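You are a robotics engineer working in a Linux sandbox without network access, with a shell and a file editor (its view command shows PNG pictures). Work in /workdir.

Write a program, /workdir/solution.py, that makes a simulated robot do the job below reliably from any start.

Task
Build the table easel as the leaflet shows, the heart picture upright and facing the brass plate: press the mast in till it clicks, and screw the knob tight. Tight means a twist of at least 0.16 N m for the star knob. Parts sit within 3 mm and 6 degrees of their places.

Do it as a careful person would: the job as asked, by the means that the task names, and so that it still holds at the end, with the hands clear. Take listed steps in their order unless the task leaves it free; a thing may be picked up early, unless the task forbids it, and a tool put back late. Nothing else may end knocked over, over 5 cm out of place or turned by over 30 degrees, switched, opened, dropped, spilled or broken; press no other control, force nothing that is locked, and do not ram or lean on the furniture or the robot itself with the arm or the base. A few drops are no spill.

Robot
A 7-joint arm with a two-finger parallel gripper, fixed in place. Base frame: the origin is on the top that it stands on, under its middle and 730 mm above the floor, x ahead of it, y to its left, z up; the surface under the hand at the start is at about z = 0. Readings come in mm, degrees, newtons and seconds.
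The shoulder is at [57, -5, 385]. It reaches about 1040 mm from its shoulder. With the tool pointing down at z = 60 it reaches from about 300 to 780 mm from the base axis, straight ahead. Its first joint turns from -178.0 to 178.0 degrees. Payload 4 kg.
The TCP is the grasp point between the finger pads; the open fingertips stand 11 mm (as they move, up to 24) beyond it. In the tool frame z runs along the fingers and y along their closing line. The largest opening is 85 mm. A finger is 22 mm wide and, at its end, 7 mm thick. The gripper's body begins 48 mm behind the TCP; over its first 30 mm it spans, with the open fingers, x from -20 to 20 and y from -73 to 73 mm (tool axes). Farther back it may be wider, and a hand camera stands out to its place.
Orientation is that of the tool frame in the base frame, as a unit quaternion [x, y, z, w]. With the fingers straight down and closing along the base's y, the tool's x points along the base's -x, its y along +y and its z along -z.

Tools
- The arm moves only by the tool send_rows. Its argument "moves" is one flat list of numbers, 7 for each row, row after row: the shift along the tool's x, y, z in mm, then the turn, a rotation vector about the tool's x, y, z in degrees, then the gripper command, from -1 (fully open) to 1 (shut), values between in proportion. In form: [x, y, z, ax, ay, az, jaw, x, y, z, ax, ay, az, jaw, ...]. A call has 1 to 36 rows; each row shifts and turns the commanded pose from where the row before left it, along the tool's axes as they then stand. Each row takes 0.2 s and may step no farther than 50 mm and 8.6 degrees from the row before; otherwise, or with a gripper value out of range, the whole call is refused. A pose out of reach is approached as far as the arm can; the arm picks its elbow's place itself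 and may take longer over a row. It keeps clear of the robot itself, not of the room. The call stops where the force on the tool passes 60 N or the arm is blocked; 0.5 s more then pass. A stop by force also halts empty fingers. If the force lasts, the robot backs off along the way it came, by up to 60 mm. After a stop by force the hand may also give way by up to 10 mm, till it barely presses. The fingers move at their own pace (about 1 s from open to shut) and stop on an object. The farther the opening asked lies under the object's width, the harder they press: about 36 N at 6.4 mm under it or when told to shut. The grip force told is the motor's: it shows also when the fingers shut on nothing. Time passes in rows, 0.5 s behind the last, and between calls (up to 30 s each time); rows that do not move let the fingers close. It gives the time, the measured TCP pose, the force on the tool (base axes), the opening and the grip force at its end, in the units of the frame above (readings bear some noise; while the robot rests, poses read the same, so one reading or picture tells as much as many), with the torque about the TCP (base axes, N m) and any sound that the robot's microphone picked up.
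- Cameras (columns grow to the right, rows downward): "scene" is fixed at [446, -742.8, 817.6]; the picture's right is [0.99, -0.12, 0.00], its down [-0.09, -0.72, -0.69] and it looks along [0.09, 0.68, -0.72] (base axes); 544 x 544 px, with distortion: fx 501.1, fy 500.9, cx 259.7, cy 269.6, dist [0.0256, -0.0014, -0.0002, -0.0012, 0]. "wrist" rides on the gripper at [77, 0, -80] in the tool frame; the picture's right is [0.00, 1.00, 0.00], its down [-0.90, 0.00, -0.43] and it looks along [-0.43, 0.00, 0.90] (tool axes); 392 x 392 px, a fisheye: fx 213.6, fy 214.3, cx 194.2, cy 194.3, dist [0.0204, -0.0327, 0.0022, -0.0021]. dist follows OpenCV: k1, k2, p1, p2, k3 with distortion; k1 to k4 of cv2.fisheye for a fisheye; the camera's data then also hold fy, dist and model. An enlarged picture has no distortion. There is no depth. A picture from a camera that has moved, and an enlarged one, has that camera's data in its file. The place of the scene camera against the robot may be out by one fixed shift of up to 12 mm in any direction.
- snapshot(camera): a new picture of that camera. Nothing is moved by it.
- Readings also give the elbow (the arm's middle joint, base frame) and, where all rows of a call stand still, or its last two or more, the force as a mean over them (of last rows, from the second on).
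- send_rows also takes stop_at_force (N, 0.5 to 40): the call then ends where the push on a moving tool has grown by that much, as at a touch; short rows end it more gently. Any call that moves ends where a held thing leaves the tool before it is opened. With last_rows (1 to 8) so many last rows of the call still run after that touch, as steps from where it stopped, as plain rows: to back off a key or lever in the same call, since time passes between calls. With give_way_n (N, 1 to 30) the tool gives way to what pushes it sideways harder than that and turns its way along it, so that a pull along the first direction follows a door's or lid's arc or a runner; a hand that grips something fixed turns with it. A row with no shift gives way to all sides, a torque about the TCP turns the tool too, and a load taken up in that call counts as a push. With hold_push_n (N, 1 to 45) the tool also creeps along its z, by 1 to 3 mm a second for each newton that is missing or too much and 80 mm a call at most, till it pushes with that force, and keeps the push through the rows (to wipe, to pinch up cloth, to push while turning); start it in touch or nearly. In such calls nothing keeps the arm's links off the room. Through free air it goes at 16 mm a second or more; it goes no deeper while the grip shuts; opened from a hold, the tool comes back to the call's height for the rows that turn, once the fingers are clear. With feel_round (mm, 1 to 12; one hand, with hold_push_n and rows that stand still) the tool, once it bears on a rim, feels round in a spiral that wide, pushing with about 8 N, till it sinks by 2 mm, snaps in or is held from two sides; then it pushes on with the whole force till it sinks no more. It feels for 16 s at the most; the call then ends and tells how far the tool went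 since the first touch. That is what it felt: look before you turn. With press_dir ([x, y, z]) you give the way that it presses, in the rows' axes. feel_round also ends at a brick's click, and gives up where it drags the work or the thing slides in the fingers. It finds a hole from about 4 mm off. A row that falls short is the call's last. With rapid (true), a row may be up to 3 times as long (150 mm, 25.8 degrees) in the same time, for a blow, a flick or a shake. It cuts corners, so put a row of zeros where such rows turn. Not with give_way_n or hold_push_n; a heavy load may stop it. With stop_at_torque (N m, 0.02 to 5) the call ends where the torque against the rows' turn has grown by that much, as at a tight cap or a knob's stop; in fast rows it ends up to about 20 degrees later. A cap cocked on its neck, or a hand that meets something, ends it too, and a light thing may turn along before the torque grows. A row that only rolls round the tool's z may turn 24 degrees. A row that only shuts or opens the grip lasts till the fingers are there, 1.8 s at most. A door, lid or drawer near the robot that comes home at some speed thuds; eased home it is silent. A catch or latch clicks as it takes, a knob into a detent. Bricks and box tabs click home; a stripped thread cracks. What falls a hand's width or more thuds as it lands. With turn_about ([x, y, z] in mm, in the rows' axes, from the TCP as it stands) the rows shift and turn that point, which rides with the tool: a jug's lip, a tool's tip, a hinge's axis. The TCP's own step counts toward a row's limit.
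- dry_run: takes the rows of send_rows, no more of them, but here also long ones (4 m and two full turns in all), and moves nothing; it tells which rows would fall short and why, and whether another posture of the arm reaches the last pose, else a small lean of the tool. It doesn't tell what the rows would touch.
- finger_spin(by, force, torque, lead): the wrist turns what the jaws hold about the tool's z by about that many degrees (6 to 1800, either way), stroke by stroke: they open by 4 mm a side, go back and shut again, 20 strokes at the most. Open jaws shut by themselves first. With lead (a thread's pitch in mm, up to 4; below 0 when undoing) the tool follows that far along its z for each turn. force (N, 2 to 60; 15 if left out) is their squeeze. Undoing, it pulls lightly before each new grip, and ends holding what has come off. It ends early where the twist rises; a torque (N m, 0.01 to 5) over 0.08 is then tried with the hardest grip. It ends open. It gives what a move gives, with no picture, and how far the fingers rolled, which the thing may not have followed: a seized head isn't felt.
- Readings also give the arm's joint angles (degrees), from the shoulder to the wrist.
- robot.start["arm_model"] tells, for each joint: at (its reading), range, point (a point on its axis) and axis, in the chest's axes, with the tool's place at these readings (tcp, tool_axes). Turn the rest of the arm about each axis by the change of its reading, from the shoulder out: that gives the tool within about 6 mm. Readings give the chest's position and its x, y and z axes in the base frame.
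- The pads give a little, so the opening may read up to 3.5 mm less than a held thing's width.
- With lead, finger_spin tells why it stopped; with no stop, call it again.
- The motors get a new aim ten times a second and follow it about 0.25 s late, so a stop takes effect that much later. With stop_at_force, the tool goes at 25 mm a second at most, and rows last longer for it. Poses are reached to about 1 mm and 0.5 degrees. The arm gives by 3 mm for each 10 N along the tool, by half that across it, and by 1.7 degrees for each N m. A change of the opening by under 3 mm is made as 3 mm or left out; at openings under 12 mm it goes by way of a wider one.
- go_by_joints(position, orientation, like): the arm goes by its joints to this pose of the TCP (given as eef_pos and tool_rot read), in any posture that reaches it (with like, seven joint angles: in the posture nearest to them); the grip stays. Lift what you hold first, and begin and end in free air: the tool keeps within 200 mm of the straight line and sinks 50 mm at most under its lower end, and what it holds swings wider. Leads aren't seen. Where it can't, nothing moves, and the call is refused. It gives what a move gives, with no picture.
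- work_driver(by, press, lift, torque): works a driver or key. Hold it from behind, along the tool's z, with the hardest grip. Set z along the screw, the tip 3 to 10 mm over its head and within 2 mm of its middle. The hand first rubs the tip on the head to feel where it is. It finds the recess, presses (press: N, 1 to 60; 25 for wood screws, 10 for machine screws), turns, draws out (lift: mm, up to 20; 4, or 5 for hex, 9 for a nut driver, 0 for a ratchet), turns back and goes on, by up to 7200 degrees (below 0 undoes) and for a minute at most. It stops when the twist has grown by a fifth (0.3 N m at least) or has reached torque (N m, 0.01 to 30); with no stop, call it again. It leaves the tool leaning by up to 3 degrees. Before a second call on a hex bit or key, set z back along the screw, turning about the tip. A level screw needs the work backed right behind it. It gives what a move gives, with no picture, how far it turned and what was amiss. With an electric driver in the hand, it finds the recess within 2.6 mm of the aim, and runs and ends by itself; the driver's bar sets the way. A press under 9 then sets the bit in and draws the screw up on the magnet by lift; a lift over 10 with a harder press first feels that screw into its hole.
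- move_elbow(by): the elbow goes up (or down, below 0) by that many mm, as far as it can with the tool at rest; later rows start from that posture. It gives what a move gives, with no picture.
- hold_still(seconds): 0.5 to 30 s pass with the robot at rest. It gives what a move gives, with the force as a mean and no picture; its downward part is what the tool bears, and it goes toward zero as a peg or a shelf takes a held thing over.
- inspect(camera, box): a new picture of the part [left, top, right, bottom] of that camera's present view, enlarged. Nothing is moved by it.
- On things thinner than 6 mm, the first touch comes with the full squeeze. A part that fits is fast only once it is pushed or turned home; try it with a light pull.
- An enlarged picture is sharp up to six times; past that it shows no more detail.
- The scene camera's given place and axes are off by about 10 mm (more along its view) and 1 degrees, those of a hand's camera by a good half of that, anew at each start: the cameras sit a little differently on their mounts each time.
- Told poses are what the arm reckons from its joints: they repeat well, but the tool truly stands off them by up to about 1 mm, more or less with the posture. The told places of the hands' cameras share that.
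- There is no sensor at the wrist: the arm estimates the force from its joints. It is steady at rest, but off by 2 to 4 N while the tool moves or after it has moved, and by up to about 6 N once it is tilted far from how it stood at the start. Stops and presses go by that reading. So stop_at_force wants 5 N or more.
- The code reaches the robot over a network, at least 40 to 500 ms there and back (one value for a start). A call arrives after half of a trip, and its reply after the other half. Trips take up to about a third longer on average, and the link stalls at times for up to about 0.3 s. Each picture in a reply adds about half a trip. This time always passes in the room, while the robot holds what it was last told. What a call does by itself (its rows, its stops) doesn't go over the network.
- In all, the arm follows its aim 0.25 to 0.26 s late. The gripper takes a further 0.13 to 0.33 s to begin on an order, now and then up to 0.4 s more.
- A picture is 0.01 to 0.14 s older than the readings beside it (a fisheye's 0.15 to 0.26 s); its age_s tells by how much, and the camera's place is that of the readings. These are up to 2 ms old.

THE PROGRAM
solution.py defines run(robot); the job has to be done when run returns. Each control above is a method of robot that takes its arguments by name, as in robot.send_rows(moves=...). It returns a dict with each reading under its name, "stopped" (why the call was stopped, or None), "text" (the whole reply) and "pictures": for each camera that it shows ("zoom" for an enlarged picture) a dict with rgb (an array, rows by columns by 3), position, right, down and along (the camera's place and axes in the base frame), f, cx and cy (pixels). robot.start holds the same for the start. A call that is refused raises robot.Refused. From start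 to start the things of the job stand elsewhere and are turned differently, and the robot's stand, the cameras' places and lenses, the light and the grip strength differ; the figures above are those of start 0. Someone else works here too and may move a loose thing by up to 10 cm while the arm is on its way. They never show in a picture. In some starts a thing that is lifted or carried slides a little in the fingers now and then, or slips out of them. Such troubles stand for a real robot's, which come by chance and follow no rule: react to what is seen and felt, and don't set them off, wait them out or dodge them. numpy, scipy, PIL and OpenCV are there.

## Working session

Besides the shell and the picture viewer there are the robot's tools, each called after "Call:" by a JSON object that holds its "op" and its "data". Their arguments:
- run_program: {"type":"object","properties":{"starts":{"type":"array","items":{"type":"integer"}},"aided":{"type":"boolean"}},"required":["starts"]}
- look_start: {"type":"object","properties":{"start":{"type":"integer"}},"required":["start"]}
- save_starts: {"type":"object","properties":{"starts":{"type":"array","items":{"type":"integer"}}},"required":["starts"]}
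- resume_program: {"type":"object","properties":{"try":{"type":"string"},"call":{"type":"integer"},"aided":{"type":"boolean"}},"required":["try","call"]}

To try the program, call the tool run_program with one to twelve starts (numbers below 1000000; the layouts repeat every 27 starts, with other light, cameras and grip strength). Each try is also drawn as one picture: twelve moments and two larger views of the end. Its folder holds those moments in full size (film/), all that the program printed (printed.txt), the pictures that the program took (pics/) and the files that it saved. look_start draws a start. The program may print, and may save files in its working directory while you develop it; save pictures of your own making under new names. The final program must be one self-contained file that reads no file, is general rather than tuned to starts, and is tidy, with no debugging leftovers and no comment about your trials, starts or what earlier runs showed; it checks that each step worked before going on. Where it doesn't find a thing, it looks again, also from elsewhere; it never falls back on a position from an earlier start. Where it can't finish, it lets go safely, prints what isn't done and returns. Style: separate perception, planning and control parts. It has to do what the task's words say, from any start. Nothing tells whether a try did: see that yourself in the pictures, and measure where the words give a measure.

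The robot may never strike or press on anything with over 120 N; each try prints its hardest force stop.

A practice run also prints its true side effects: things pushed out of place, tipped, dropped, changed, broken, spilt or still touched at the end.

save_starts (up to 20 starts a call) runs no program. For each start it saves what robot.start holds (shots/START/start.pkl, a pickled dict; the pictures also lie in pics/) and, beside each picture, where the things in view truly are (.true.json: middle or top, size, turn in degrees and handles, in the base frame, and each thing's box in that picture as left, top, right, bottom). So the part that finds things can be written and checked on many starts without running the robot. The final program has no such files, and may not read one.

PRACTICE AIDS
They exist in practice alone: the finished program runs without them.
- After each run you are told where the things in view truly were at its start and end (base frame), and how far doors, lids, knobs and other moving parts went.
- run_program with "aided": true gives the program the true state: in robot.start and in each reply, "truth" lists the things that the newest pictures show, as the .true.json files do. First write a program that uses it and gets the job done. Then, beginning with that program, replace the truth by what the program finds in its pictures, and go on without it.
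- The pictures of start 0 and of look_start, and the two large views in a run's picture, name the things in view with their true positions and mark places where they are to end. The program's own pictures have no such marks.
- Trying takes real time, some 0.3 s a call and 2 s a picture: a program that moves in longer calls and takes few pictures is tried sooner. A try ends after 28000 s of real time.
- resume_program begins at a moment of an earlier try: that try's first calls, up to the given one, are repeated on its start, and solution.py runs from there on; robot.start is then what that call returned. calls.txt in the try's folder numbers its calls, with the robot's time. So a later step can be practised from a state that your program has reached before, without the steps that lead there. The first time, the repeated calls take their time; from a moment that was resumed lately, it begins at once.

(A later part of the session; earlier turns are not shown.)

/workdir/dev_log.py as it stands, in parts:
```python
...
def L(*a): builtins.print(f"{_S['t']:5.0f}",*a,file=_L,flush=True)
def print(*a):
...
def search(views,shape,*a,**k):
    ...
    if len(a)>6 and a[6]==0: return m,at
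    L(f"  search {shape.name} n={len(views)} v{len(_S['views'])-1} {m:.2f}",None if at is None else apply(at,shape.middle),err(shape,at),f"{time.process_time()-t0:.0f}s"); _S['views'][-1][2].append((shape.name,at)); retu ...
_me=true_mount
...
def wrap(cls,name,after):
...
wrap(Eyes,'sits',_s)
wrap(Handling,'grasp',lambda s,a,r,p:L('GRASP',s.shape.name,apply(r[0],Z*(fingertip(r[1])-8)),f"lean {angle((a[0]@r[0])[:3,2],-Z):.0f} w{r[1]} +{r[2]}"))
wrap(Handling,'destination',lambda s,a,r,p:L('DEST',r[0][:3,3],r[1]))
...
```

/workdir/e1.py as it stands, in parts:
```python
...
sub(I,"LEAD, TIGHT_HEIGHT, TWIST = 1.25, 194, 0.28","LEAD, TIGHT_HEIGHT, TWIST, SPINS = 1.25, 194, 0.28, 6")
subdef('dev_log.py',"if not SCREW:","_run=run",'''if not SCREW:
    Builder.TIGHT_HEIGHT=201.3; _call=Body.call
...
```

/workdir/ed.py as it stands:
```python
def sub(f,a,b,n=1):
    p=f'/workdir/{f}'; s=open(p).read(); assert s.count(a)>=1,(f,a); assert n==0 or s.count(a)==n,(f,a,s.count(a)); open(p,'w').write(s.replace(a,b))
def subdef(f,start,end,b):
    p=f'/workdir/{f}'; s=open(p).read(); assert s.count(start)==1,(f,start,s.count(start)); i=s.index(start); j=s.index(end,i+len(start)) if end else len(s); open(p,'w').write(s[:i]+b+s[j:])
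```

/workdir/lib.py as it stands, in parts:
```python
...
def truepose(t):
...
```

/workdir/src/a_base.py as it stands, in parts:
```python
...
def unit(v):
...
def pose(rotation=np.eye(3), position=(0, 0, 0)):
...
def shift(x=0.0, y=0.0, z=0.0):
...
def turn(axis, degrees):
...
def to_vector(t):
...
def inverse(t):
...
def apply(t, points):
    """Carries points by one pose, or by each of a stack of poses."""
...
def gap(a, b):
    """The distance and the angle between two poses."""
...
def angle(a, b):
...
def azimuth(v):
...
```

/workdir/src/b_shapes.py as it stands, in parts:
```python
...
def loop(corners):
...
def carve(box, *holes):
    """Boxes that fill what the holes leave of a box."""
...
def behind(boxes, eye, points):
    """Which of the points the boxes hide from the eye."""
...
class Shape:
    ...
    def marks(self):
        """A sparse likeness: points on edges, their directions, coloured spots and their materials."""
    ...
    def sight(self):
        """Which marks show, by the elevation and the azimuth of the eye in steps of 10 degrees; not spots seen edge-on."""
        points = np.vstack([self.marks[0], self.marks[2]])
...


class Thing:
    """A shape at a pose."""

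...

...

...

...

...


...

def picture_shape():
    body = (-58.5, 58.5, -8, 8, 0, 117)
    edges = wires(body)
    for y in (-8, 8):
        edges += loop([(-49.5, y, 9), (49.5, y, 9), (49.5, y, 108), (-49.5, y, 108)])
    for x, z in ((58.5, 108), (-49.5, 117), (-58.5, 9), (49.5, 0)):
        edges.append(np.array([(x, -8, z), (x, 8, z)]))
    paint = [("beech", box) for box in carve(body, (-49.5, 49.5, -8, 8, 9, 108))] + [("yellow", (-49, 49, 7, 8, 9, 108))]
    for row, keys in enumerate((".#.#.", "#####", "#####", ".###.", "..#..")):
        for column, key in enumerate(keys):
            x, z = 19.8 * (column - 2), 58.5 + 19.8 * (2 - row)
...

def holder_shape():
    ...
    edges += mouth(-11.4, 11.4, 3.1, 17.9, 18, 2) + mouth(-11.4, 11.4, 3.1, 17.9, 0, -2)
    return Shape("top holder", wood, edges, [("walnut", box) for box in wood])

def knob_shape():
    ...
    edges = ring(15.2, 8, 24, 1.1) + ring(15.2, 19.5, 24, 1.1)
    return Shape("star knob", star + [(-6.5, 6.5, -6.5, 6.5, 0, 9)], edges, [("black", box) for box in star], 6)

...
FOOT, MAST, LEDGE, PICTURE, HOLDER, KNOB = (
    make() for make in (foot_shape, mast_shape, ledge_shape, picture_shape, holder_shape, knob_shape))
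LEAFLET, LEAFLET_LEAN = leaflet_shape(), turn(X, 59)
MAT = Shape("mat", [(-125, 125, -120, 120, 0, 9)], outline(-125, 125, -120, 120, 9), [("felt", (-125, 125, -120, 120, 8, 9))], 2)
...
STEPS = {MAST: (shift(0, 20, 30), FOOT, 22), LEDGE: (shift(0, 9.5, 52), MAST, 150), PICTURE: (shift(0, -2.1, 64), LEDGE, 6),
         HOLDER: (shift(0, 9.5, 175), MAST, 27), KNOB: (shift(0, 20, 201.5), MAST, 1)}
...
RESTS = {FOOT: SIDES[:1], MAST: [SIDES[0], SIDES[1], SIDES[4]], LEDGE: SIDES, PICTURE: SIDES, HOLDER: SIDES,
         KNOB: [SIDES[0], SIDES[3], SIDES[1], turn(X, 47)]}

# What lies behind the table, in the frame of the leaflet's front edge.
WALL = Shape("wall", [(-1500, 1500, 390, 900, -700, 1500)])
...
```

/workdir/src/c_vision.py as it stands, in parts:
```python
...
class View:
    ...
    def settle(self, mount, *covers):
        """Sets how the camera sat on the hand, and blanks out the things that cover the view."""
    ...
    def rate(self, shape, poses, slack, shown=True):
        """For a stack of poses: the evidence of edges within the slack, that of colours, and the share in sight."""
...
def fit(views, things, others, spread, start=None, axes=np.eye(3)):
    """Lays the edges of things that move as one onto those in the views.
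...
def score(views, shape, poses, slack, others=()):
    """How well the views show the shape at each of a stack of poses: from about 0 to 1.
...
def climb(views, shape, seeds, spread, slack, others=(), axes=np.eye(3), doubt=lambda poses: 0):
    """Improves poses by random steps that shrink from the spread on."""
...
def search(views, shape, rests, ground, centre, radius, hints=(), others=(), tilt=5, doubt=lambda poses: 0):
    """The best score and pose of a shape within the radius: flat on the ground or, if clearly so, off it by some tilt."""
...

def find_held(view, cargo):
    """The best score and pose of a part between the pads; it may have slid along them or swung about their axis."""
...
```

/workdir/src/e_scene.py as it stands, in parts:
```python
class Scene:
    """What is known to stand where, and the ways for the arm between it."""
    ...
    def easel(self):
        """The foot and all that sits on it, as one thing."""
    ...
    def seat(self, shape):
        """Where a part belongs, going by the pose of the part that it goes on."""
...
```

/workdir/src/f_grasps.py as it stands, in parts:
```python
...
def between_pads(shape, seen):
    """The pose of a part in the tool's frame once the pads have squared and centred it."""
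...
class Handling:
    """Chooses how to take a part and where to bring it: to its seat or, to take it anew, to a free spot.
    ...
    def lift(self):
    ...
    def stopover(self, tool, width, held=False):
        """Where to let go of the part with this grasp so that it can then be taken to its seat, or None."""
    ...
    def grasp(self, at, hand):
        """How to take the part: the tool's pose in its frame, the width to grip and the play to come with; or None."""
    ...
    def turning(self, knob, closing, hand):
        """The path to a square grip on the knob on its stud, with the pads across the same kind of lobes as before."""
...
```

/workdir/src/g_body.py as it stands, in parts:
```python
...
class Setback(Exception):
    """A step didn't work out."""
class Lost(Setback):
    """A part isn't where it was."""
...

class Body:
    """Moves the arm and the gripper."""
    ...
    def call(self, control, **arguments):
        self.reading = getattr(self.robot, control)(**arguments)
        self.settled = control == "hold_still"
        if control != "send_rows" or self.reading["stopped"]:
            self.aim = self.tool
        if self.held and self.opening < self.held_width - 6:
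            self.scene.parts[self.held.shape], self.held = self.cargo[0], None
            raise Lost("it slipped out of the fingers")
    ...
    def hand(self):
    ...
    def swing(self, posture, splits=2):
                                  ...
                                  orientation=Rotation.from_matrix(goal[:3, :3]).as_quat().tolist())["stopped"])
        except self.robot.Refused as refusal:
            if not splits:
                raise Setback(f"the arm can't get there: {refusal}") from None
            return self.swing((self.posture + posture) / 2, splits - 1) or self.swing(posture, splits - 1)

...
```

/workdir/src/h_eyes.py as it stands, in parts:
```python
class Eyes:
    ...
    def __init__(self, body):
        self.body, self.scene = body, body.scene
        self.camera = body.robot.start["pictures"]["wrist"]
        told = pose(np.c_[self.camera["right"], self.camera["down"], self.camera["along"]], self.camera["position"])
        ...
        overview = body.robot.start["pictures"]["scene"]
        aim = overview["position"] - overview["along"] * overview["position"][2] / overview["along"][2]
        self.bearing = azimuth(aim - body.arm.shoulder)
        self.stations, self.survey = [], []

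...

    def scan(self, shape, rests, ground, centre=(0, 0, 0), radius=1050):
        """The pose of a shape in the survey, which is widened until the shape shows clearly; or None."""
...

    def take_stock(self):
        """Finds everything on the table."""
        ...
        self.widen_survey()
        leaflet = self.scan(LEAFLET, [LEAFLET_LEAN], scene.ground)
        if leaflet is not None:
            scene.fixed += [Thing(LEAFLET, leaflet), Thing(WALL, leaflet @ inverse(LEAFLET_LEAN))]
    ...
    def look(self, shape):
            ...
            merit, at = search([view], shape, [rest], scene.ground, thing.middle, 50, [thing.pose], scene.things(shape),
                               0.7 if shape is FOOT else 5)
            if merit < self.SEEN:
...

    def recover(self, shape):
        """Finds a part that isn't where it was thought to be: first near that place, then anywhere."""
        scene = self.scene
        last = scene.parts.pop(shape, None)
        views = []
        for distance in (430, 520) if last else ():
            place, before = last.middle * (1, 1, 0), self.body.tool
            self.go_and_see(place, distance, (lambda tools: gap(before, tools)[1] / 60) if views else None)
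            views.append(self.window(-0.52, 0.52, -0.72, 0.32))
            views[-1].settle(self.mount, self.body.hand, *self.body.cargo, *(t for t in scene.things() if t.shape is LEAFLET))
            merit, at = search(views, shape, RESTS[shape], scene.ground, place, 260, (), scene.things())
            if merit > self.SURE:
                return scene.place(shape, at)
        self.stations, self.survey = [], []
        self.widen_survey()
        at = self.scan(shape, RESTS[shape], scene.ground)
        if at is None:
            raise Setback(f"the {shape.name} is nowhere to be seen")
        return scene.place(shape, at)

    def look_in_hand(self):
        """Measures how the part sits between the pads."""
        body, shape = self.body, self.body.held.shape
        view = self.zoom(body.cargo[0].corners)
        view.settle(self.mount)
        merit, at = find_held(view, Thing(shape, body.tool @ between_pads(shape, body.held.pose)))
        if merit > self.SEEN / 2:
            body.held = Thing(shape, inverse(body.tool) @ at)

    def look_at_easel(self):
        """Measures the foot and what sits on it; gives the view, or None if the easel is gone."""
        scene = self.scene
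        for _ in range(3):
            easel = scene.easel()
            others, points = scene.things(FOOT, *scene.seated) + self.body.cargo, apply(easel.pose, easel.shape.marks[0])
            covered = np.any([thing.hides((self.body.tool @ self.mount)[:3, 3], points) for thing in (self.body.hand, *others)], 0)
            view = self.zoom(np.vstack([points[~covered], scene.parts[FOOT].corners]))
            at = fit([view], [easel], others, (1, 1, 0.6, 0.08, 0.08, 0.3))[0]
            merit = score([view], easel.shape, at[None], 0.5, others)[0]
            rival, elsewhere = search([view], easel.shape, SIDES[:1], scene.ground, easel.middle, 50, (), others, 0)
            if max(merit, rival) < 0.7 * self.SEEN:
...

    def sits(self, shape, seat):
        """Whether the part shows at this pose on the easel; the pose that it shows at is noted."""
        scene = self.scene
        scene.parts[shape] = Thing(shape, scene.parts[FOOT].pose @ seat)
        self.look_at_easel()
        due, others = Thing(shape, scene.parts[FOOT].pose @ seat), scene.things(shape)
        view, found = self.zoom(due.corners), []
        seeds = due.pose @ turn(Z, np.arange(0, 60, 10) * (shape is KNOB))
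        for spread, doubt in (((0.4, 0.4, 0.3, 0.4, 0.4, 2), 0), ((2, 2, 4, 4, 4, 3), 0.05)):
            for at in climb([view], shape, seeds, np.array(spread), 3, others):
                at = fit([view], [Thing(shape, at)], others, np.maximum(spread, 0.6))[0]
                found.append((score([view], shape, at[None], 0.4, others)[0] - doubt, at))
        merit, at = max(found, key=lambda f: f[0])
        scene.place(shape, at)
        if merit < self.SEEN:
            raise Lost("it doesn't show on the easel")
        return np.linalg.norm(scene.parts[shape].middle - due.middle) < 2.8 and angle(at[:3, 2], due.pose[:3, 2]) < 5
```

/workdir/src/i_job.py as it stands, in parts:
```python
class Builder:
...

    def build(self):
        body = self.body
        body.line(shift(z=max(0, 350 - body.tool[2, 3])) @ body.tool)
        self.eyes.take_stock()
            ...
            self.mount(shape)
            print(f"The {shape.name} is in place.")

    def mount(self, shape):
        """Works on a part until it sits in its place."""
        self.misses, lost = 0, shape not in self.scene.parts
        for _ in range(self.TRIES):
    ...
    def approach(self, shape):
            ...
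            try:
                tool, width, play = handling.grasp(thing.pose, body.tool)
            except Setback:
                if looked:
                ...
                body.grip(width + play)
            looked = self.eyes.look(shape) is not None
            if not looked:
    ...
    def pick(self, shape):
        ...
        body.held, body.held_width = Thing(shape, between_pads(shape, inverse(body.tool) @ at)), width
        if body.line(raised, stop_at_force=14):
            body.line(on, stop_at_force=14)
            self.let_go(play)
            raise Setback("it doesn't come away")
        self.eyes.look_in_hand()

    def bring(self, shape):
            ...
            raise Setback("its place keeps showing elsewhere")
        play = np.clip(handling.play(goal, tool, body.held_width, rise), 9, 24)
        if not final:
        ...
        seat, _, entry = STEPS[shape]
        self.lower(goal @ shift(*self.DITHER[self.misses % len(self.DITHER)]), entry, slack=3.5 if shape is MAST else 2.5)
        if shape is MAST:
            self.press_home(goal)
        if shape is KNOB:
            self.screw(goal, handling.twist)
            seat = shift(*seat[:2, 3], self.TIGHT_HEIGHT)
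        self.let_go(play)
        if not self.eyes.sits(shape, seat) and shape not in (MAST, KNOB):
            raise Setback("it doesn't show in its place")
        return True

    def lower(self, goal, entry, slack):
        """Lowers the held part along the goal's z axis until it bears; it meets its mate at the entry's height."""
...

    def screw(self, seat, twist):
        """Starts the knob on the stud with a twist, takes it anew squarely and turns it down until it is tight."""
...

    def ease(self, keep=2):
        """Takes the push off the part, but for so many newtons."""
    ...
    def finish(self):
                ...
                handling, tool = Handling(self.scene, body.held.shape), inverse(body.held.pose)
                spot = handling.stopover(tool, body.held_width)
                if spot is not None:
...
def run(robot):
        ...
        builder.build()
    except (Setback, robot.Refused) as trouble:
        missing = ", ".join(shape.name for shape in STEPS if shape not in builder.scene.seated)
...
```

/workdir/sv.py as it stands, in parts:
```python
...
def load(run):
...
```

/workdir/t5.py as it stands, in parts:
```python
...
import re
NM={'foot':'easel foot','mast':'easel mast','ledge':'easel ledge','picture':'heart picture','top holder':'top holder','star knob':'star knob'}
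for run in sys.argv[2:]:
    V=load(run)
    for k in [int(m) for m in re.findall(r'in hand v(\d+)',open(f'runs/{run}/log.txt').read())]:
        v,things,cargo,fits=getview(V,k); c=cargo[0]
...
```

View /workdir/v/sv.png

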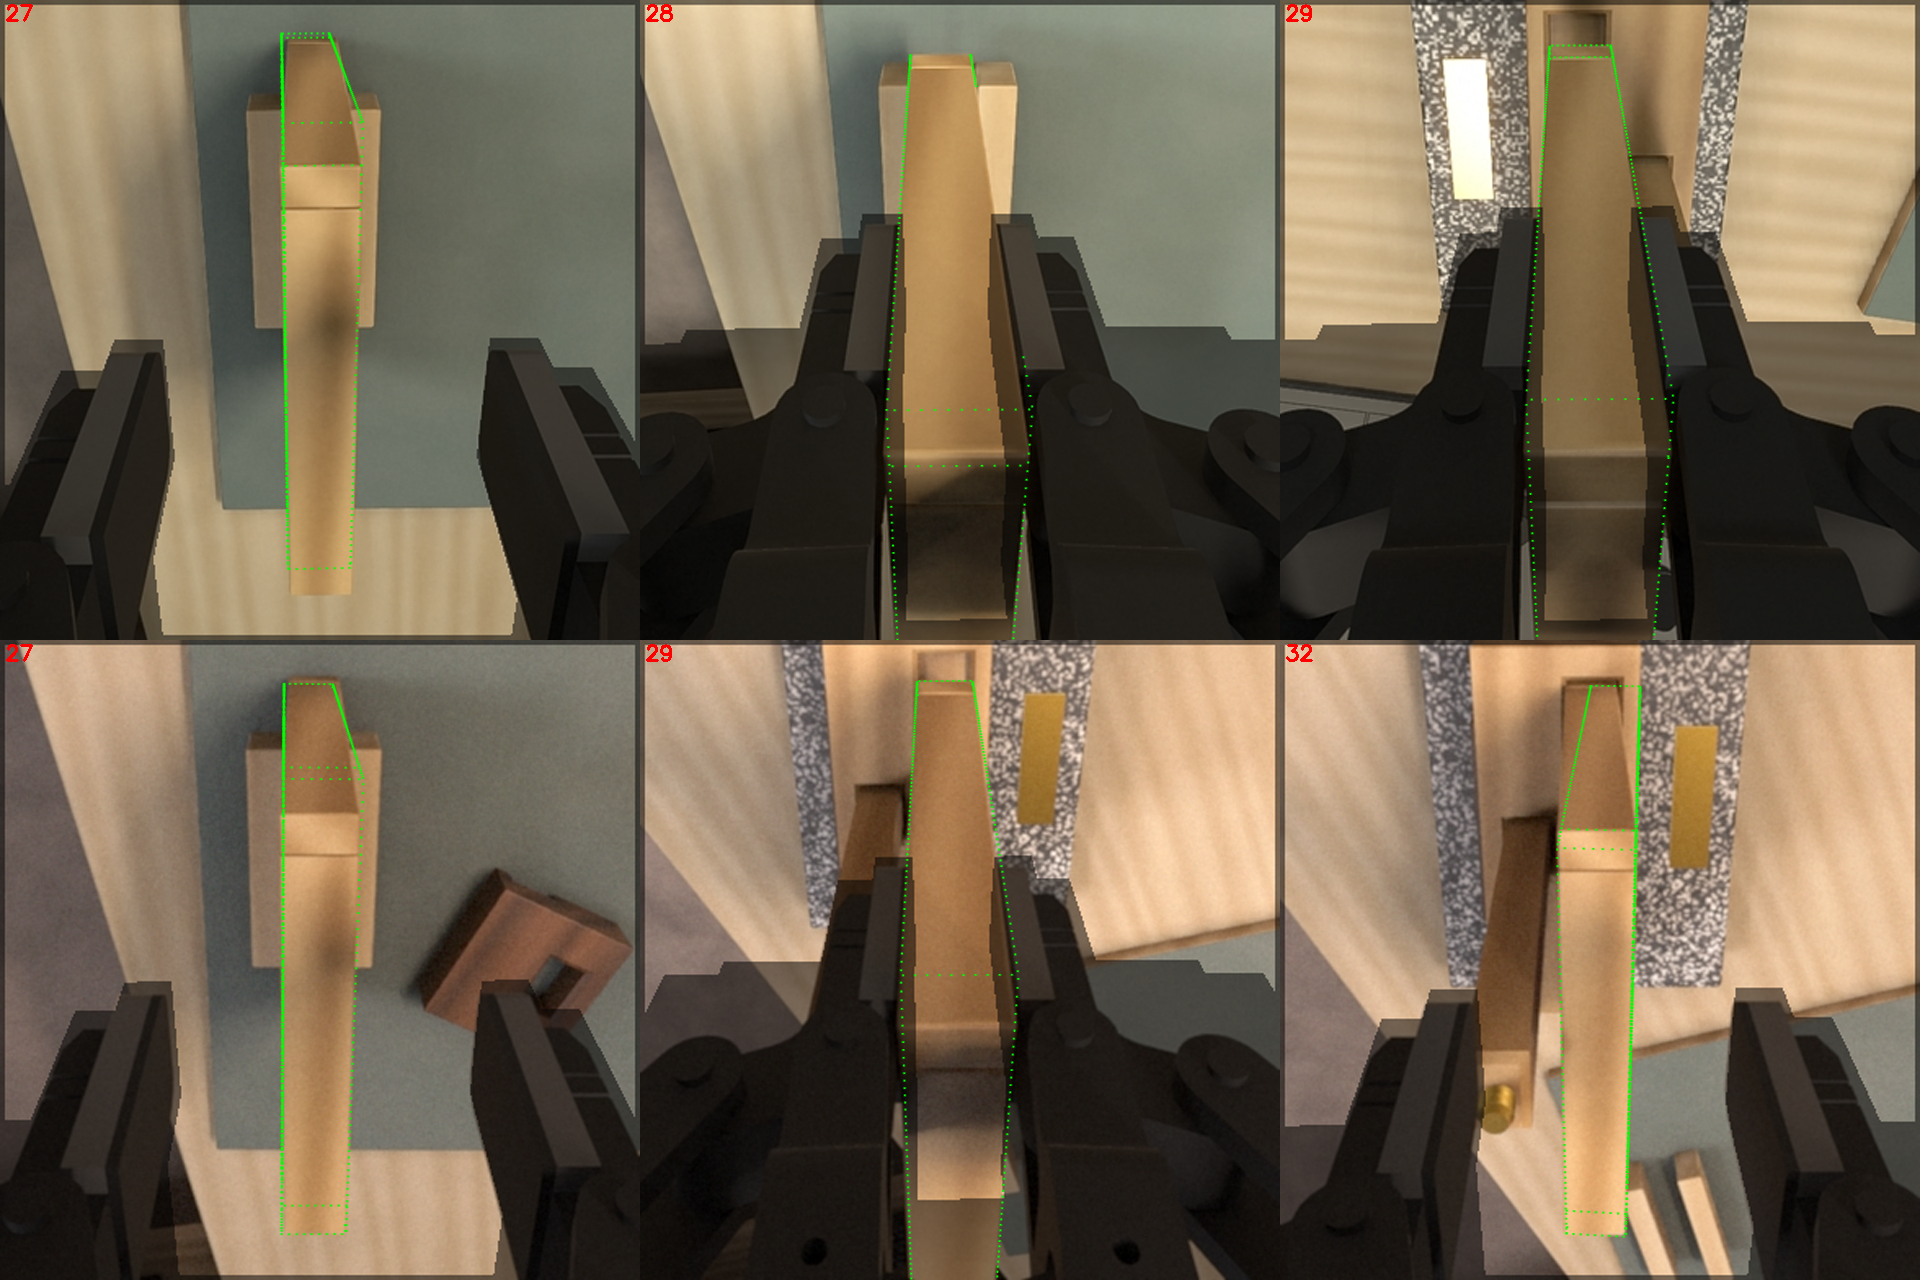

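```bash
cd /workdir && cat > reg.py <<'E'
# regression on stored close looks and in-hand views
from sv import *
import re,collections
NM={'foot':'easel foot','mast':'easel mast','ledge':'easel ledge','picture':'heart picture','top holder':'top holder','star knob':'star knob'}
R=collections.defaultdict(list)
for run in sys.argv[2:]:
    run=run.replace('runs/','').rstrip('/'); V=load(run); log=open(f'runs/{run}/log.txt').read()
    jobs=[('hand',None,int(m)) for m in re.findall(r'in hand v(\d+)',log)][:14]+[('look',n,int(m)) for n,m in re.findall(r'search ([a-z ]+) n=1 v(\d+)',log)][:14]
    for kind,n,k in jobs:
        v,things,cargo,fits=getview(V,k)
        c=cargo[0] if kind=='hand' else next((t for t in things if t.shape.name==n),None)
        if c is None or c.shape is FOOT or not re.search(sys.argv[1],c.shape.name+kind): continue
        t=V[k][1][5][1][NM[c.shape.name]]; sh=c.shape; p=c.pose
        if sh is PICTURE and t['tilt']<20 and abs((azimuth(p[:3,0])-t['yaw']+180)%360-180)>90: p=p@turn(Z,180)
        if kind=='hand':
            v.settle(V[k][1][0]); m,at=find_held(v,Thing(sh,v.hand.pose@between_pads(sh,inverse(v.hand.pose)@p)))
        else:
            sc=Scene(None); sc.fixed=[x for x in things if x.shape not in STEPS]; sc.table=0.6
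            rest=min(RESTS[sh],key=lambda r: angle(r[2,:3],p[2,:3]))
            m,at=search([v],sh,[rest],sc.ground,apply(p,sh.middle),50,[p],[x for x in things if x.shape is not sh],5,turned_from(sh,p))
        if at is None: continue
        e=apply(at,sh.middle)-t['centre']-(0,0,.6); te=abs(angle(at[:3,2],Z)-t['tilt']); ye=abs((azimuth(at[:3,0])-t['yaw']+180/sh.turns)%(360/sh.turns)-180/sh.turns)
        R[sh.name,kind].append((m,np.linalg.norm(e),te,ye))
        if (np.linalg.norm(e)>2.8 or te>2 or (ye>3 and sh is not KNOB)) and t['tilt']<20: print(run,kind,sh.name,k,f'{m:.2f}',e,f"{angle(at[:3,2],Z):.1f}/{t['tilt']} {ye:.0f}")
for k,r in sorted(R.items()):
    r=np.array(r); print(k,len(r),'merit min/med',r[:,0].min().round(2),np.median(r[:,0]).round(2),'med',np.median(r[:,1:],0),'p90',np.percentile(r[:,1:],90,axis=0))
E
cat > e2.py <<'E'
from ed import *
sub('src/c_vision.py','def find_held','''def turned_from(shape, last):
    """A doubt against poses that are turned over from the last one known."""
    return lambda poses: 0.12 * (shape.turns == 1) * (gap(last, poses)[1] > 70)


def find_held''')
E
python3 e2.py; export OMP_NUM_THREADS=1 OPENBLAS_NUM_THREADS=1; time python3 reg.py . runs/016_start{0,4,7,13,15,22,26}
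cat > e2.py <<'E'
from ed import *
f='src/b_shapes.py'
subdef(f,'        """Which marks show, by','class Thing:','''        """Which marks show well, by the elevation and the azimuth of the eye in steps of 10 degrees."""
        points = np.vstack([self.marks[0], self.marks[2]])
        eyes = [[turn(Z, a)[:3, :3] @ turn(Y, -e)[:3, 0] for a in range(-175, 180, 10)] for e in range(-85, 90, 10)]
        table = np.array([[~behind(self.boxes, self.focus + 9 * self.radius * e, points) for e in row] for row in eyes])
        return minimum_filter(table, (3, 3, 1), mode=("nearest", "wrap", "nearest"))


''')
E
python3 e2.py; python3 reg.py . runs/016_start{0,4,7,13,15,22,26}
```

```text
016_start4 hand picture 28 0.14 [-0.5  -1.66 -0.88] 3.9/1 0
016_start4 hand picture 29 0.15 [-0.91 -1.37 -0.96] 0.8/3 0
016_start4 hand picture 34 0.12 [ 1.49 -0.1   3.46] 2.7/0 0
016_start4 hand picture 35 0.17 [ 1.27 -0.17  4.03] 7.3/3 0
016_start4 hand picture 40 0.11 [-6.13 -2.6  13.57] 5.0/9 1
016_start4 hand picture 41 0.18 [-4.3  -1.55 15.55] 0.3/4 0
016_start4 hand picture 43 0.11 [-5.62 -2.09  7.03] 0.6/3 0
016_start4 hand picture 44 0.12 [-10.49  -3.53   9.41] 0.5/8 0
016_start4 hand picture 45 0.12 [-11.24  -3.78   9.62] 0.2/8 0
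016_start4 look picture 27 0.38 [32.27 20.44 -3.47] 11.8/0 0
016_start4 look picture 33 0.37 [-6.74 -3.69  3.31] 4.8/0 1
016_start4 look picture 39 0.31 [-3.35 -2.17  1.18] 4.5/0 0
016_start7 hand picture 28 0.07 [-1.21 -1.69 -7.05] 2.4/1 1
016_start7 hand picture 29 0.12 [ 1.37 -1.18 -1.31] 0.5/3 0
016_start7 look picture 25 0.41 [23.98 15.86 -0.76] 5.8/0 0
016_start7 look picture 27 0.39 [31.45 23.43 -2.64] 5.3/0 0
016_start22 hand mast 14 0.30 [-2.9  0.5 -0.7] 2.4/0 0
016_start22 hand ledge 27 0.27 [-0.27 -0.38 -0.53] 4.6/7 0
('ledge', 'hand') 16 merit min/med 0.2 0.37 med [0.8  0.22 0.23] p90 [1.3  0.58 0.48]
('ledge', 'look') 14 merit min/med 0.37 0.47 med [0.8  0.03 0.35] p90 [1.03 0.06 0.49]
('mast', 'hand') 22 merit min/med 0.27 0.35 med [1.09 0.26 0.24] p90 [2.6  0.62 0.46]
('mast', 'look') 7 merit min/med 0.37 0.41 med [1.03 0.13 0.64] p90 [1.73 0.79 1.07]
('picture', 'hand') 12 merit min/med 0.07 0.12 med [5.79 2.81 0.27] p90 [15.25  7.16  0.57]
('picture', 'look') 13 merit min/med 0.31 0.43 med [ 1.11 11.84  0.75] p90 [36.44 14.77 89.74]
('star knob', 'hand') 2 merit min/med 0.36 0.38 med [0.91 0.62 0.5 ] p90 [1.24 0.64 0.58]
('star knob', 'look') 1 merit min/med 0.41 0.41 med [1.42 0.02 0.56] p90 [1.42 0.02 0.56]
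('top holder', 'hand') 2 merit min/med 0.47 0.48 med [0.88 0.16 0.23] p90 [0.92 0.18 0.27]
('top holder', 'look') 1 merit min/med 0.62 0.62 med [0.68 0.01 0.22] p90 [0.68 0.01 0.22]
016_start4 hand picture 28 0.38 [-0.5  -1.66 -0.88] 3.9/1 0
016_start4 hand picture 29 0.37 [-0.91 -1.37 -0.96] 0.8/3 0
016_start4 hand picture 34 0.36 [5.81 1.42 0.54] 3.9/0 0
016_start4 hand picture 35 0.30 [1.91 0.17 5.15] 0.4/3 0
016_start4 hand picture 40 0.26 [-2.53 -1.24 12.97] 10.0/9 0
016_start4 hand picture 41 0.40 [ 3.54  0.52 -1.93] 9.2/4 0
016_start4 hand picture 43 0.34 [ 0.69 -0.14  4.31] 4.1/3 0
016_start4 hand picture 44 0.31 [-6.48 -2.06 12.6 ] 5.5/8 0
016_start4 hand picture 45 0.29 [-7.1  -2.36 12.69] 5.7/8 0
016_start4 look picture 33 0.50 [ 2.97  0.38 -3.18] 1.2/0 0
016_start7 hand picture 29 0.41 [ 1.08 -0.95 -1.96] 0.5/3 0
016_start22 hand mast 14 0.38 [ 2.65 -0.1  -3.54] 1.1/0 0
016_start22 hand mast 17 0.40 [ 3.34 -0.55 -4.88] 1.4/0 0
016_start22 hand mast 19 0.41 [ 2.68 -0.36 -3.41] 0.6/1 0
016_start22 hand mast 20 0.40 [ 2.52 -0.38 -3.98] 0.9/1 0
016_start22 hand ledge 27 0.32 [-0.27 -0.38 -0.52] 4.6/7 0
('ledge', 'hand') 16 merit min/med 0.25 0.44 med [0.8  0.22 0.22] p90 [1.29 0.59 0.47]
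('ledge', 'look') 14 merit min/med 0.41 0.54 med [0.8  0.03 0.35] p90 [1.03 0.08 0.49]
('mast', 'hand') 22 merit min/med 0.28 0.42 med [0.94 0.2  0.24] p90 [4.41 0.65 0.46]
('mast', 'look') 7 merit min/med 0.47 0.53 med [0.66 0.08 0.54] p90 [1.14 0.15 1.07]
('picture', 'hand') 12 merit min/med 0.26 0.35 med [4.22 2.39 0.25] p90 [14.21  3.78  0.48]
('picture', 'look') 13 merit min/med 0.5 0.6 med [1.03 1.15 0.48] p90 [ 1.45 14.7  89.75]
('star knob', 'hand') 2 merit min/med 0.35 0.38 med [0.91 0.62 0.5 ] p90 [1.24 0.64 0.58]
('star knob', 'look') 1 merit min/med 0.42 0.42 med [1.43 0.03 0.67] p90 [1.43 0.03 0.67]
('top holder', 'hand') 2 merit min/med 0.52 0.54 med [0.88 0.15 0.23] p90 [0.93 0.18 0.27]
('top holder', 'look') 1 merit min/med 0.62 0.62 med [0.68 0.01 0.22] p90 [0.68 0.01 0.22]
real	0m45.646s
user	0m41.611s
sys	0m1.675s
```

```bash
cd /workdir && cat > e2.py <<'E'
from ed import *
f='src/b_shapes.py'
subdef(f,'def picture_shape():','    paint = [("beech", box) for box in carve(body, (-49.5','''def picture_shape():
    """Seen edge-on, only its corners and the joints of its frame tell where it is, so these count thrice."""
    body = (-58.5, 58.5, -8, 8, 0, 117)
    corners, joints = [(-1, 0), (1, 0), (1, 117), (-1, 117)], [(58.5, 108), (-49.5, 117), (-58.5, 9), (49.5, 0)]
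    corners = [(58.5 * side, z) for side, z in corners]
    edges = [np.array([(x, -8, z), (x, 8, z)]) for x, z in corners + joints] * 3
    for y in (-8, 8):
        edges += loop([(x, y, z) for x, z in corners])
        edges += loop([(-49.5, y, 9), (49.5, y, 9), (49.5, y, 108), (-49.5, y, 108)])
''')
sub(f,'''    corners, joints = [(-1, 0), (1, 0), (1, 117), (-1, 117)], [(58.5, 108), (-49.5, 117), (-58.5, 9), (49.5, 0)]
    corners = [(58.5 * side, z) for side, z in corners]
''','''    corners = [(-58.5, 0), (58.5, 0), (58.5, 117), (-58.5, 117)]
    joints = [(-58.5, 9), (49.5, 0), (58.5, 108), (-49.5, 117)]
''')
sub(f,'''# What lies behind the table''','''# The ways that the picture fills the same space; the first is the right one.
PICTURE_TURNS = np.array([shift(*PICTURE.middle) @ turn(Z, flip) @ turn(Y, roll) @ shift(*-PICTURE.middle)
                          for flip in (0, 180) for roll in (0, 90, 180, 270)])

# What lies behind the table''')
f='src/g_body.py'
sub(f,'''class Body:''','''class Refusal(Setback):
    """The robot declined a call."""


class Body:''')
sub(f,'''        self.reading = getattr(self.robot, control)(**arguments)
''','''        try:
            self.reading = getattr(self.robot, control)(**arguments)
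        except self.robot.Refused as refusal:
            self.aim = self.tool
            raise Refusal(f"{control} was refused: {refusal}") from None
''')
sub(f,'''        except self.robot.Refused as refusal:
            if not splits:
                raise Setback(f"the arm can't get there: {refusal}") from None
''','''        except Refusal:
            if not splits:
                raise
''')
f='src/h_eyes.py'
sub(f,'''        aim = overview["position"] - overview["along"] * overview["position"][2] / overview["along"][2]
''','''        aim = overview["position"] - overview["along"] * overview["position"][2] / overview["along"][2]
        self.audience = overview["position"]
''')
subdef(f,'    def scan(self','    def take_stock','''    def scan(self, shape, rests, ground, centre=(0, 0, 0), radius=1050, own=(), **options):
        """The pose of a shape in the survey, which is widened until the shape shows clearly; or None."""
        while True:
            for view in self.survey:
                view.settle(self.mount, view.hand, *(t for t in self.scene.things(*own) if t.shape not in (MAT, WALL)))
            merit, at = search(self.survey, shape, rests, ground, centre, radius, tilt=5 if shape in STEPS else 0.7, **options)
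            if merit > self.SURE * (0.75 if shape.name == FOOT.name else 1) or not self.widen_survey():
                return at if merit > self.SEEN else None

''')
sub(f,'''        leaflet = self.scan(LEAFLET, [LEAFLET_LEAN], scene.ground)
''','''        leaflet = self.scan(LEAFLET, [LEAFLET_LEAN], scene.ground,
                            doubt=lambda poses: apply(inverse(poses), self.audience)[:, 2] < 0)
''')
sub(f,'''                               0.7 if shape is FOOT else 5)''','''                               0.7 if shape is FOOT else 5, turned_from(shape, thing.pose))''')
subdef(f,'    def recover(self','    def look_at_easel','''    def recover(self, shape):
        """Finds a part, or the easel, that isn't where it was thought to be: first near that place, then anywhere."""
        scene, views, own = self.scene, [], ()
        if shape is FOOT and FOOT in scene.parts:
            last, own = scene.easel(), (FOOT, *scene.seated)
        else:
            last = scene.parts.pop(shape, None)
        form = last.shape if last else shape
        for distance in (430, 520) if last else ():
            place, before = last.middle * (1, 1, 0), self.body.tool
            self.go_and_see(place, distance, (lambda tools: gap(before, tools)[1] / 60) if views else None)
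            views.append(self.window(-0.52, 0.52, -0.72, 0.32))
            views[-1].settle(self.mount, self.body.hand, *self.body.cargo, *(t for t in scene.fixed if t.shape is LEAFLET))
            merit, at = search(views, form, RESTS[shape], scene.ground, place, 260, (), scene.things(*own),
                               0.7 if shape is FOOT else 5, lambda poses: turned_from(form, last.pose)(poses) / 4)
            if merit > self.SURE * (0.75 if shape is FOOT else 1):
                return scene.place(shape, at)
        self.stations, self.survey = [], []
        self.widen_survey()
        at = self.scan(form, RESTS[shape], scene.ground, own=own)
        if at is None:
            raise Setback(f"the {shape.name} is nowhere to be seen")
        return scene.place(shape, at)

    def look_in_hand(self):
        """Measures how the part sits between the pads; tells whether it showed there."""
        body, shape = self.body, self.body.held.shape
        view = self.zoom(body.cargo[0].corners)
        view.settle(self.mount)
        merit, at = find_held(view, Thing(shape, body.tool @ between_pads(shape, body.held.pose)))
        if merit > 0.7 * self.SEEN:
            body.held = Thing(shape, inverse(body.tool) @ at)
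        return merit > 0.7 * self.SEEN

    def look_at_face(self):
        """Looks at the picture from its front, if need be from its back, and notes how it is turned."""
        scene = self.scene
        for _ in range(2):
            picture = scene.parts[PICTURE]
            front = -picture.pose[:3, 1]

            def facing(tools):
                sine = unit((tools @ self.mount)[:, :3, 3] - picture.middle) @ front
                return 6 * np.minimum(np.maximum(sine, -0.5 * sine), 0.6)

            self.go_and_see(picture.middle, 300, facing)
            view, others = self.zoom(picture.corners), scene.things(PICTURE)
            rest = min(RESTS[PICTURE], key=lambda r: angle(r[2, :3], picture.pose[2, :3]))
            merit, at = search([view], PICTURE, [rest], scene.ground, picture.middle, 30, picture.pose @ PICTURE_TURNS, others)
            if merit < self.SEEN:
                raise Lost("it doesn't show where it was")
            turns = min(at @ PICTURE_TURNS, key=lambda turned: gap(turned, picture.pose)[1]) @ PICTURE_TURNS
            best = np.argmax([view.rate(PICTURE, turned[None], 1)[1, 0] + 0.02 * (k == 0) for k, turned in enumerate(turns)])
            scene.place(PICTURE, turns[best])
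            if best < 4:
                break

''')
subdef(f,'    def sits(self',None,'''    def sits(self, shape, seat):
        """Whether the part shows at this pose on the easel; the pose that it shows at is noted."""
        scene = self.scene
        scene.parts[shape] = Thing(shape, scene.parts[FOOT].pose @ seat)
        if shape is PICTURE:
            self.look_at_face()
        self.look_at_easel()
        due, others = Thing(shape, scene.parts[FOOT].pose @ seat), scene.things(shape)
        view, found = self.zoom(due.corners), []
        seeds = scene.parts[shape].pose[None] if shape is PICTURE else due.pose @ turn(Z, np.arange(0, 60, 10) * (shape is KNOB))
        for spread, doubt in (((0.4, 0.4, 0.3, 0.4, 0.4, 2), 0), ((2, 2, 4, 4, 4, 3), 0.05)):
            for at in climb([view], shape, seeds, np.array(spread), 3, others):
                at = fit([view], [Thing(shape, at)], others, np.maximum(spread, 0.6))[0]
                found.append((score([view], shape, at[None], 0.4, others)[0] - doubt, at))
        merit, at = max(found, key=lambda f: f[0])
        scene.place(shape, at)
        if merit < self.SEEN:
            raise Lost("it doesn't show on the easel")
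        swing = angle(at[:3, 2], due.pose[:3, 2]) if shape is KNOB else gap(at, due.pose)[1]
        return np.linalg.norm(scene.parts[shape].middle - due.middle) < 2.8 and swing < 5
''')
f='src/i_job.py'
subdef(f,'''            try:
                tool, width, play = handling.grasp''','''            looked = self.eyes.look(shape)''','''            grasp = handling.grasp(thing.pose, body.tool)
            if grasp is None and looked:
                raise Setback("there is no way to take it")
            if grasp is None:
                self.eyes.go_and_see(thing.middle, 260)
            else:
                tool, width, play = grasp
                path = handling.path(thing.pose, tool, handling.lift())
                if looked and body.near(path[0]):
                    return path, width, play
                body.travel(path)
                body.grip(width + play)
''')
sub(f,'''        if body.line(raised, stop_at_force=14):
            body.line(on, stop_at_force=14)
            self.let_go(play)
            raise Setback("it doesn't come away")
        self.eyes.look_in_hand()
''','''        if body.line(raised, stop_at_force=14) or not self.eyes.look_in_hand():
            body.line(on, stop_at_force=14)
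            self.let_go(play)
            raise Setback("it didn't come away as it should")
''')
sub(f,'''        play = np.clip(handling.play(goal, tool, body.held_width, rise), 9, 24)''','''        play = np.clip(handling.play(goal, tool, body.held_width, rise, held=True), 9, 24)''')
sub(f,'''entry, slack=3.5 if shape is MAST else 2.5)''','''entry, 4.5 if shape in (MAST, PICTURE) else 2.5)''')
subdef(f,'''        if shape is KNOB:
            self.screw''','''    def lower(''','''        if shape is KNOB:
            body.line(goal @ turn(Z, handling.twist) @ inverse(goal) @ shift(z=-1.2) @ body.aim)
        self.let_go(play)
        if not self.eyes.sits(shape, seat) and shape not in (MAST, KNOB):
            raise Setback("it doesn't show in its place")
        return True

''')
subdef(f,'''    def screw(self''','''    def ease(''','''    def tighten(self):
        """Takes the knob on its stud squarely and turns it down until it is tight."""
        body, scene = self.body, self.scene
        back, on = path = Handling(scene, KNOB).turning(scene.seat(KNOB), body.tool[:3, 1], body.tool)
        body.travel(path)
        body.grip(body.held_width + 14)
        body.line(on, stop_at_force=12)
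        for _ in range(self.SPINS):
            reply = body.call("finger_spin", by=900, force=15, torque=self.TWIST, lead=self.LEAD)
            if "twist" in (reply["stopped"] or "") and on[2, 3] - body.tool[2, 3] > 5:
                break
        else:
            raise Setback("the knob doesn't get tight")
        self.let_go(20)
        self.eyes.sits(KNOB, shift(*STEPS[KNOB][0][:2, 3], self.TIGHT_HEIGHT))

''')
sub(f,'''            print(f"The {shape.name} is in place.")
''','''            print(f"The {shape.name} is in place.")
        scene.seated.pop()
        self.tighten()
        scene.seated.append(KNOB)
''')
sub(f,'''    def build(self):
        body = self.body
''','''    def build(self):
        body, scene = self.body, self.scene
''')
sub(f,'spot = handling.stopover(tool, body.held_width)','spot = handling.stopover(tool, body.held_width, True)')
sub(f,'except (Setback, robot.Refused) as trouble:','except Setback as trouble:')
sub('dev_log.py',"wrap(Handling,'grasp',lambda s,a,r,p:L(","wrap(Handling,'grasp',lambda s,a,r,p:L('GRASP none') if r is None else L(")
sub('dev_log.py',"    L(f\"  search {shape.name}","    if shape is LEAFLET: L('leaflet',[t['centre']+[t['yaw']] for n,t in _S['truth'].items() if 'leaf' in n],azimuth(at[:3,0]))\n    L(f\"  search {shape.name}")
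E
python3 e2.py; python3 build.py dev_log.py; export OMP_NUM_THREADS=1 OPENBLAS_NUM_THREADS=1;  python3 reg.py pict runs/016_start{4,7,15}; cat > t5.py <<'E'
from sv import *
import re
for run in sys.argv[1:]:
    run=run.replace('runs/',''); V=load(run); k=int(re.search(r'search leaflet n=8 v(\d+)',open(f'runs/{run}/log.txt').read())[1])
    t=[t for n,t in V[k][1][5][1].items() if 'leaf' in n]
    vs=[getview(V,k)[0] for k in range(8)]; c=pickle.load(open(f'shots/{run.split("start")[1]}/start.pkl','rb'))['pictures']['scene']['position']
    m,at=search(vs,LEAFLET,[LEAFLET_LEAN],lambda s:0,(0,0,0),1050,tilt=.7,doubt=lambda poses: apply(inverse(poses), c)[:, 2] < 0)
    T=truepose(t[0]); print(run,round(m,2),to_vector(inverse(T)@at),apply(inverse(T),c))
E
python3 t5.py runs/016_*
```

```text
1742 lines
016_start4 hand picture 28 0.36 [-1.09 -2.05 -0.92] 3.6/1 0
016_start4 hand picture 29 0.32 [-0.99 -1.42 -0.8 ] 0.8/3 0
016_start4 hand picture 34 0.26 [1.85 0.01 2.94] 2.6/0 0
016_start4 hand picture 35 0.28 [1.97 0.18 5.04] 0.3/3 0
016_start4 hand picture 40 0.36 [1.62 0.48 0.14] 11.5/9 0
016_start4 hand picture 41 0.29 [ 3.37  0.54 -3.14] 7.8/4 0
016_start4 hand picture 43 0.27 [ 1.98  0.35 -5.25] 0.8/3 0
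016_start4 hand picture 44 0.29 [-0.19 -0.07  4.05] 1.2/8 0
016_start4 hand picture 45 0.31 [ 3.07  0.87 -2.69] 1.1/8 0
016_start7 hand picture 28 0.34 [ 1.84  0.96 -4.01] 1.9/1 1
016_start7 hand picture 29 0.33 [ 1.35 -1.17 -1.35] 0.5/3 0
('picture', 'hand') 12 merit min/med 0.26 0.32 med [3.77 2.54 0.26] p90 [5.34 6.48 0.49]
('picture', 'look') 13 merit min/med 0.44 0.57 med [1.07 0.29 0.67] p90 [ 1.28 14.48 89.84]
016_start0 0.48 [-1.86  1.65 -0.96  1.32 -0.48  0.41] [-619.28  368.15  974.75]
016_start13 0.48 [ 5.6  -0.94  3.48  0.13  0.23 -0.03] [-670.09  684.36 1091.74]Traceback (most recent call last):
  File "/workdir/t5.py", line 8, in <module>
    T=truepose(t[0]); print(run,round(m,2),to_vector(inverse(T)@at),apply(inverse(T),c))
               ~^^^
IndexError: list index out of range
```

```bash
cd /workdir && export OMP_NUM_THREADS=1 OPENBLAS_NUM_THREADS=1; sed -i 's/^    T=truepose(t\[0\])/    T=truepose(t[0]) if t else at/' t5.py; python3 t5.py runs/016_start{15,22,26,4,7,9}
```

```text
016_start15 0.5 [0. 0. 0. 0. 0. 0.] [-792.61  457.19 1208.84]
016_start22 0.47 [-8.99  3.89 -5.35  1.13  0.31 -0.21] [-481.04  346.72  931.59]
016_start26 0.47 [ -92.22 -247.13  413.44   -0.03    7.8     4.69] [-613.86   22.8   951.49]
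016_start4 0.41 [-2.65 -2.92  6.45  0.05  1.24  0.66] [-840.82  486.87 1136.95]
016_start7 0.4 [-1.67  2.35  6.14  1.19 -0.34 -0.  ] [-560.36  219.59  861.45]
016_start9 0.45 [-1.12 -4.24  0.6   1.81 -0.46  0.67] [-94.66 649.92 901.71]
```

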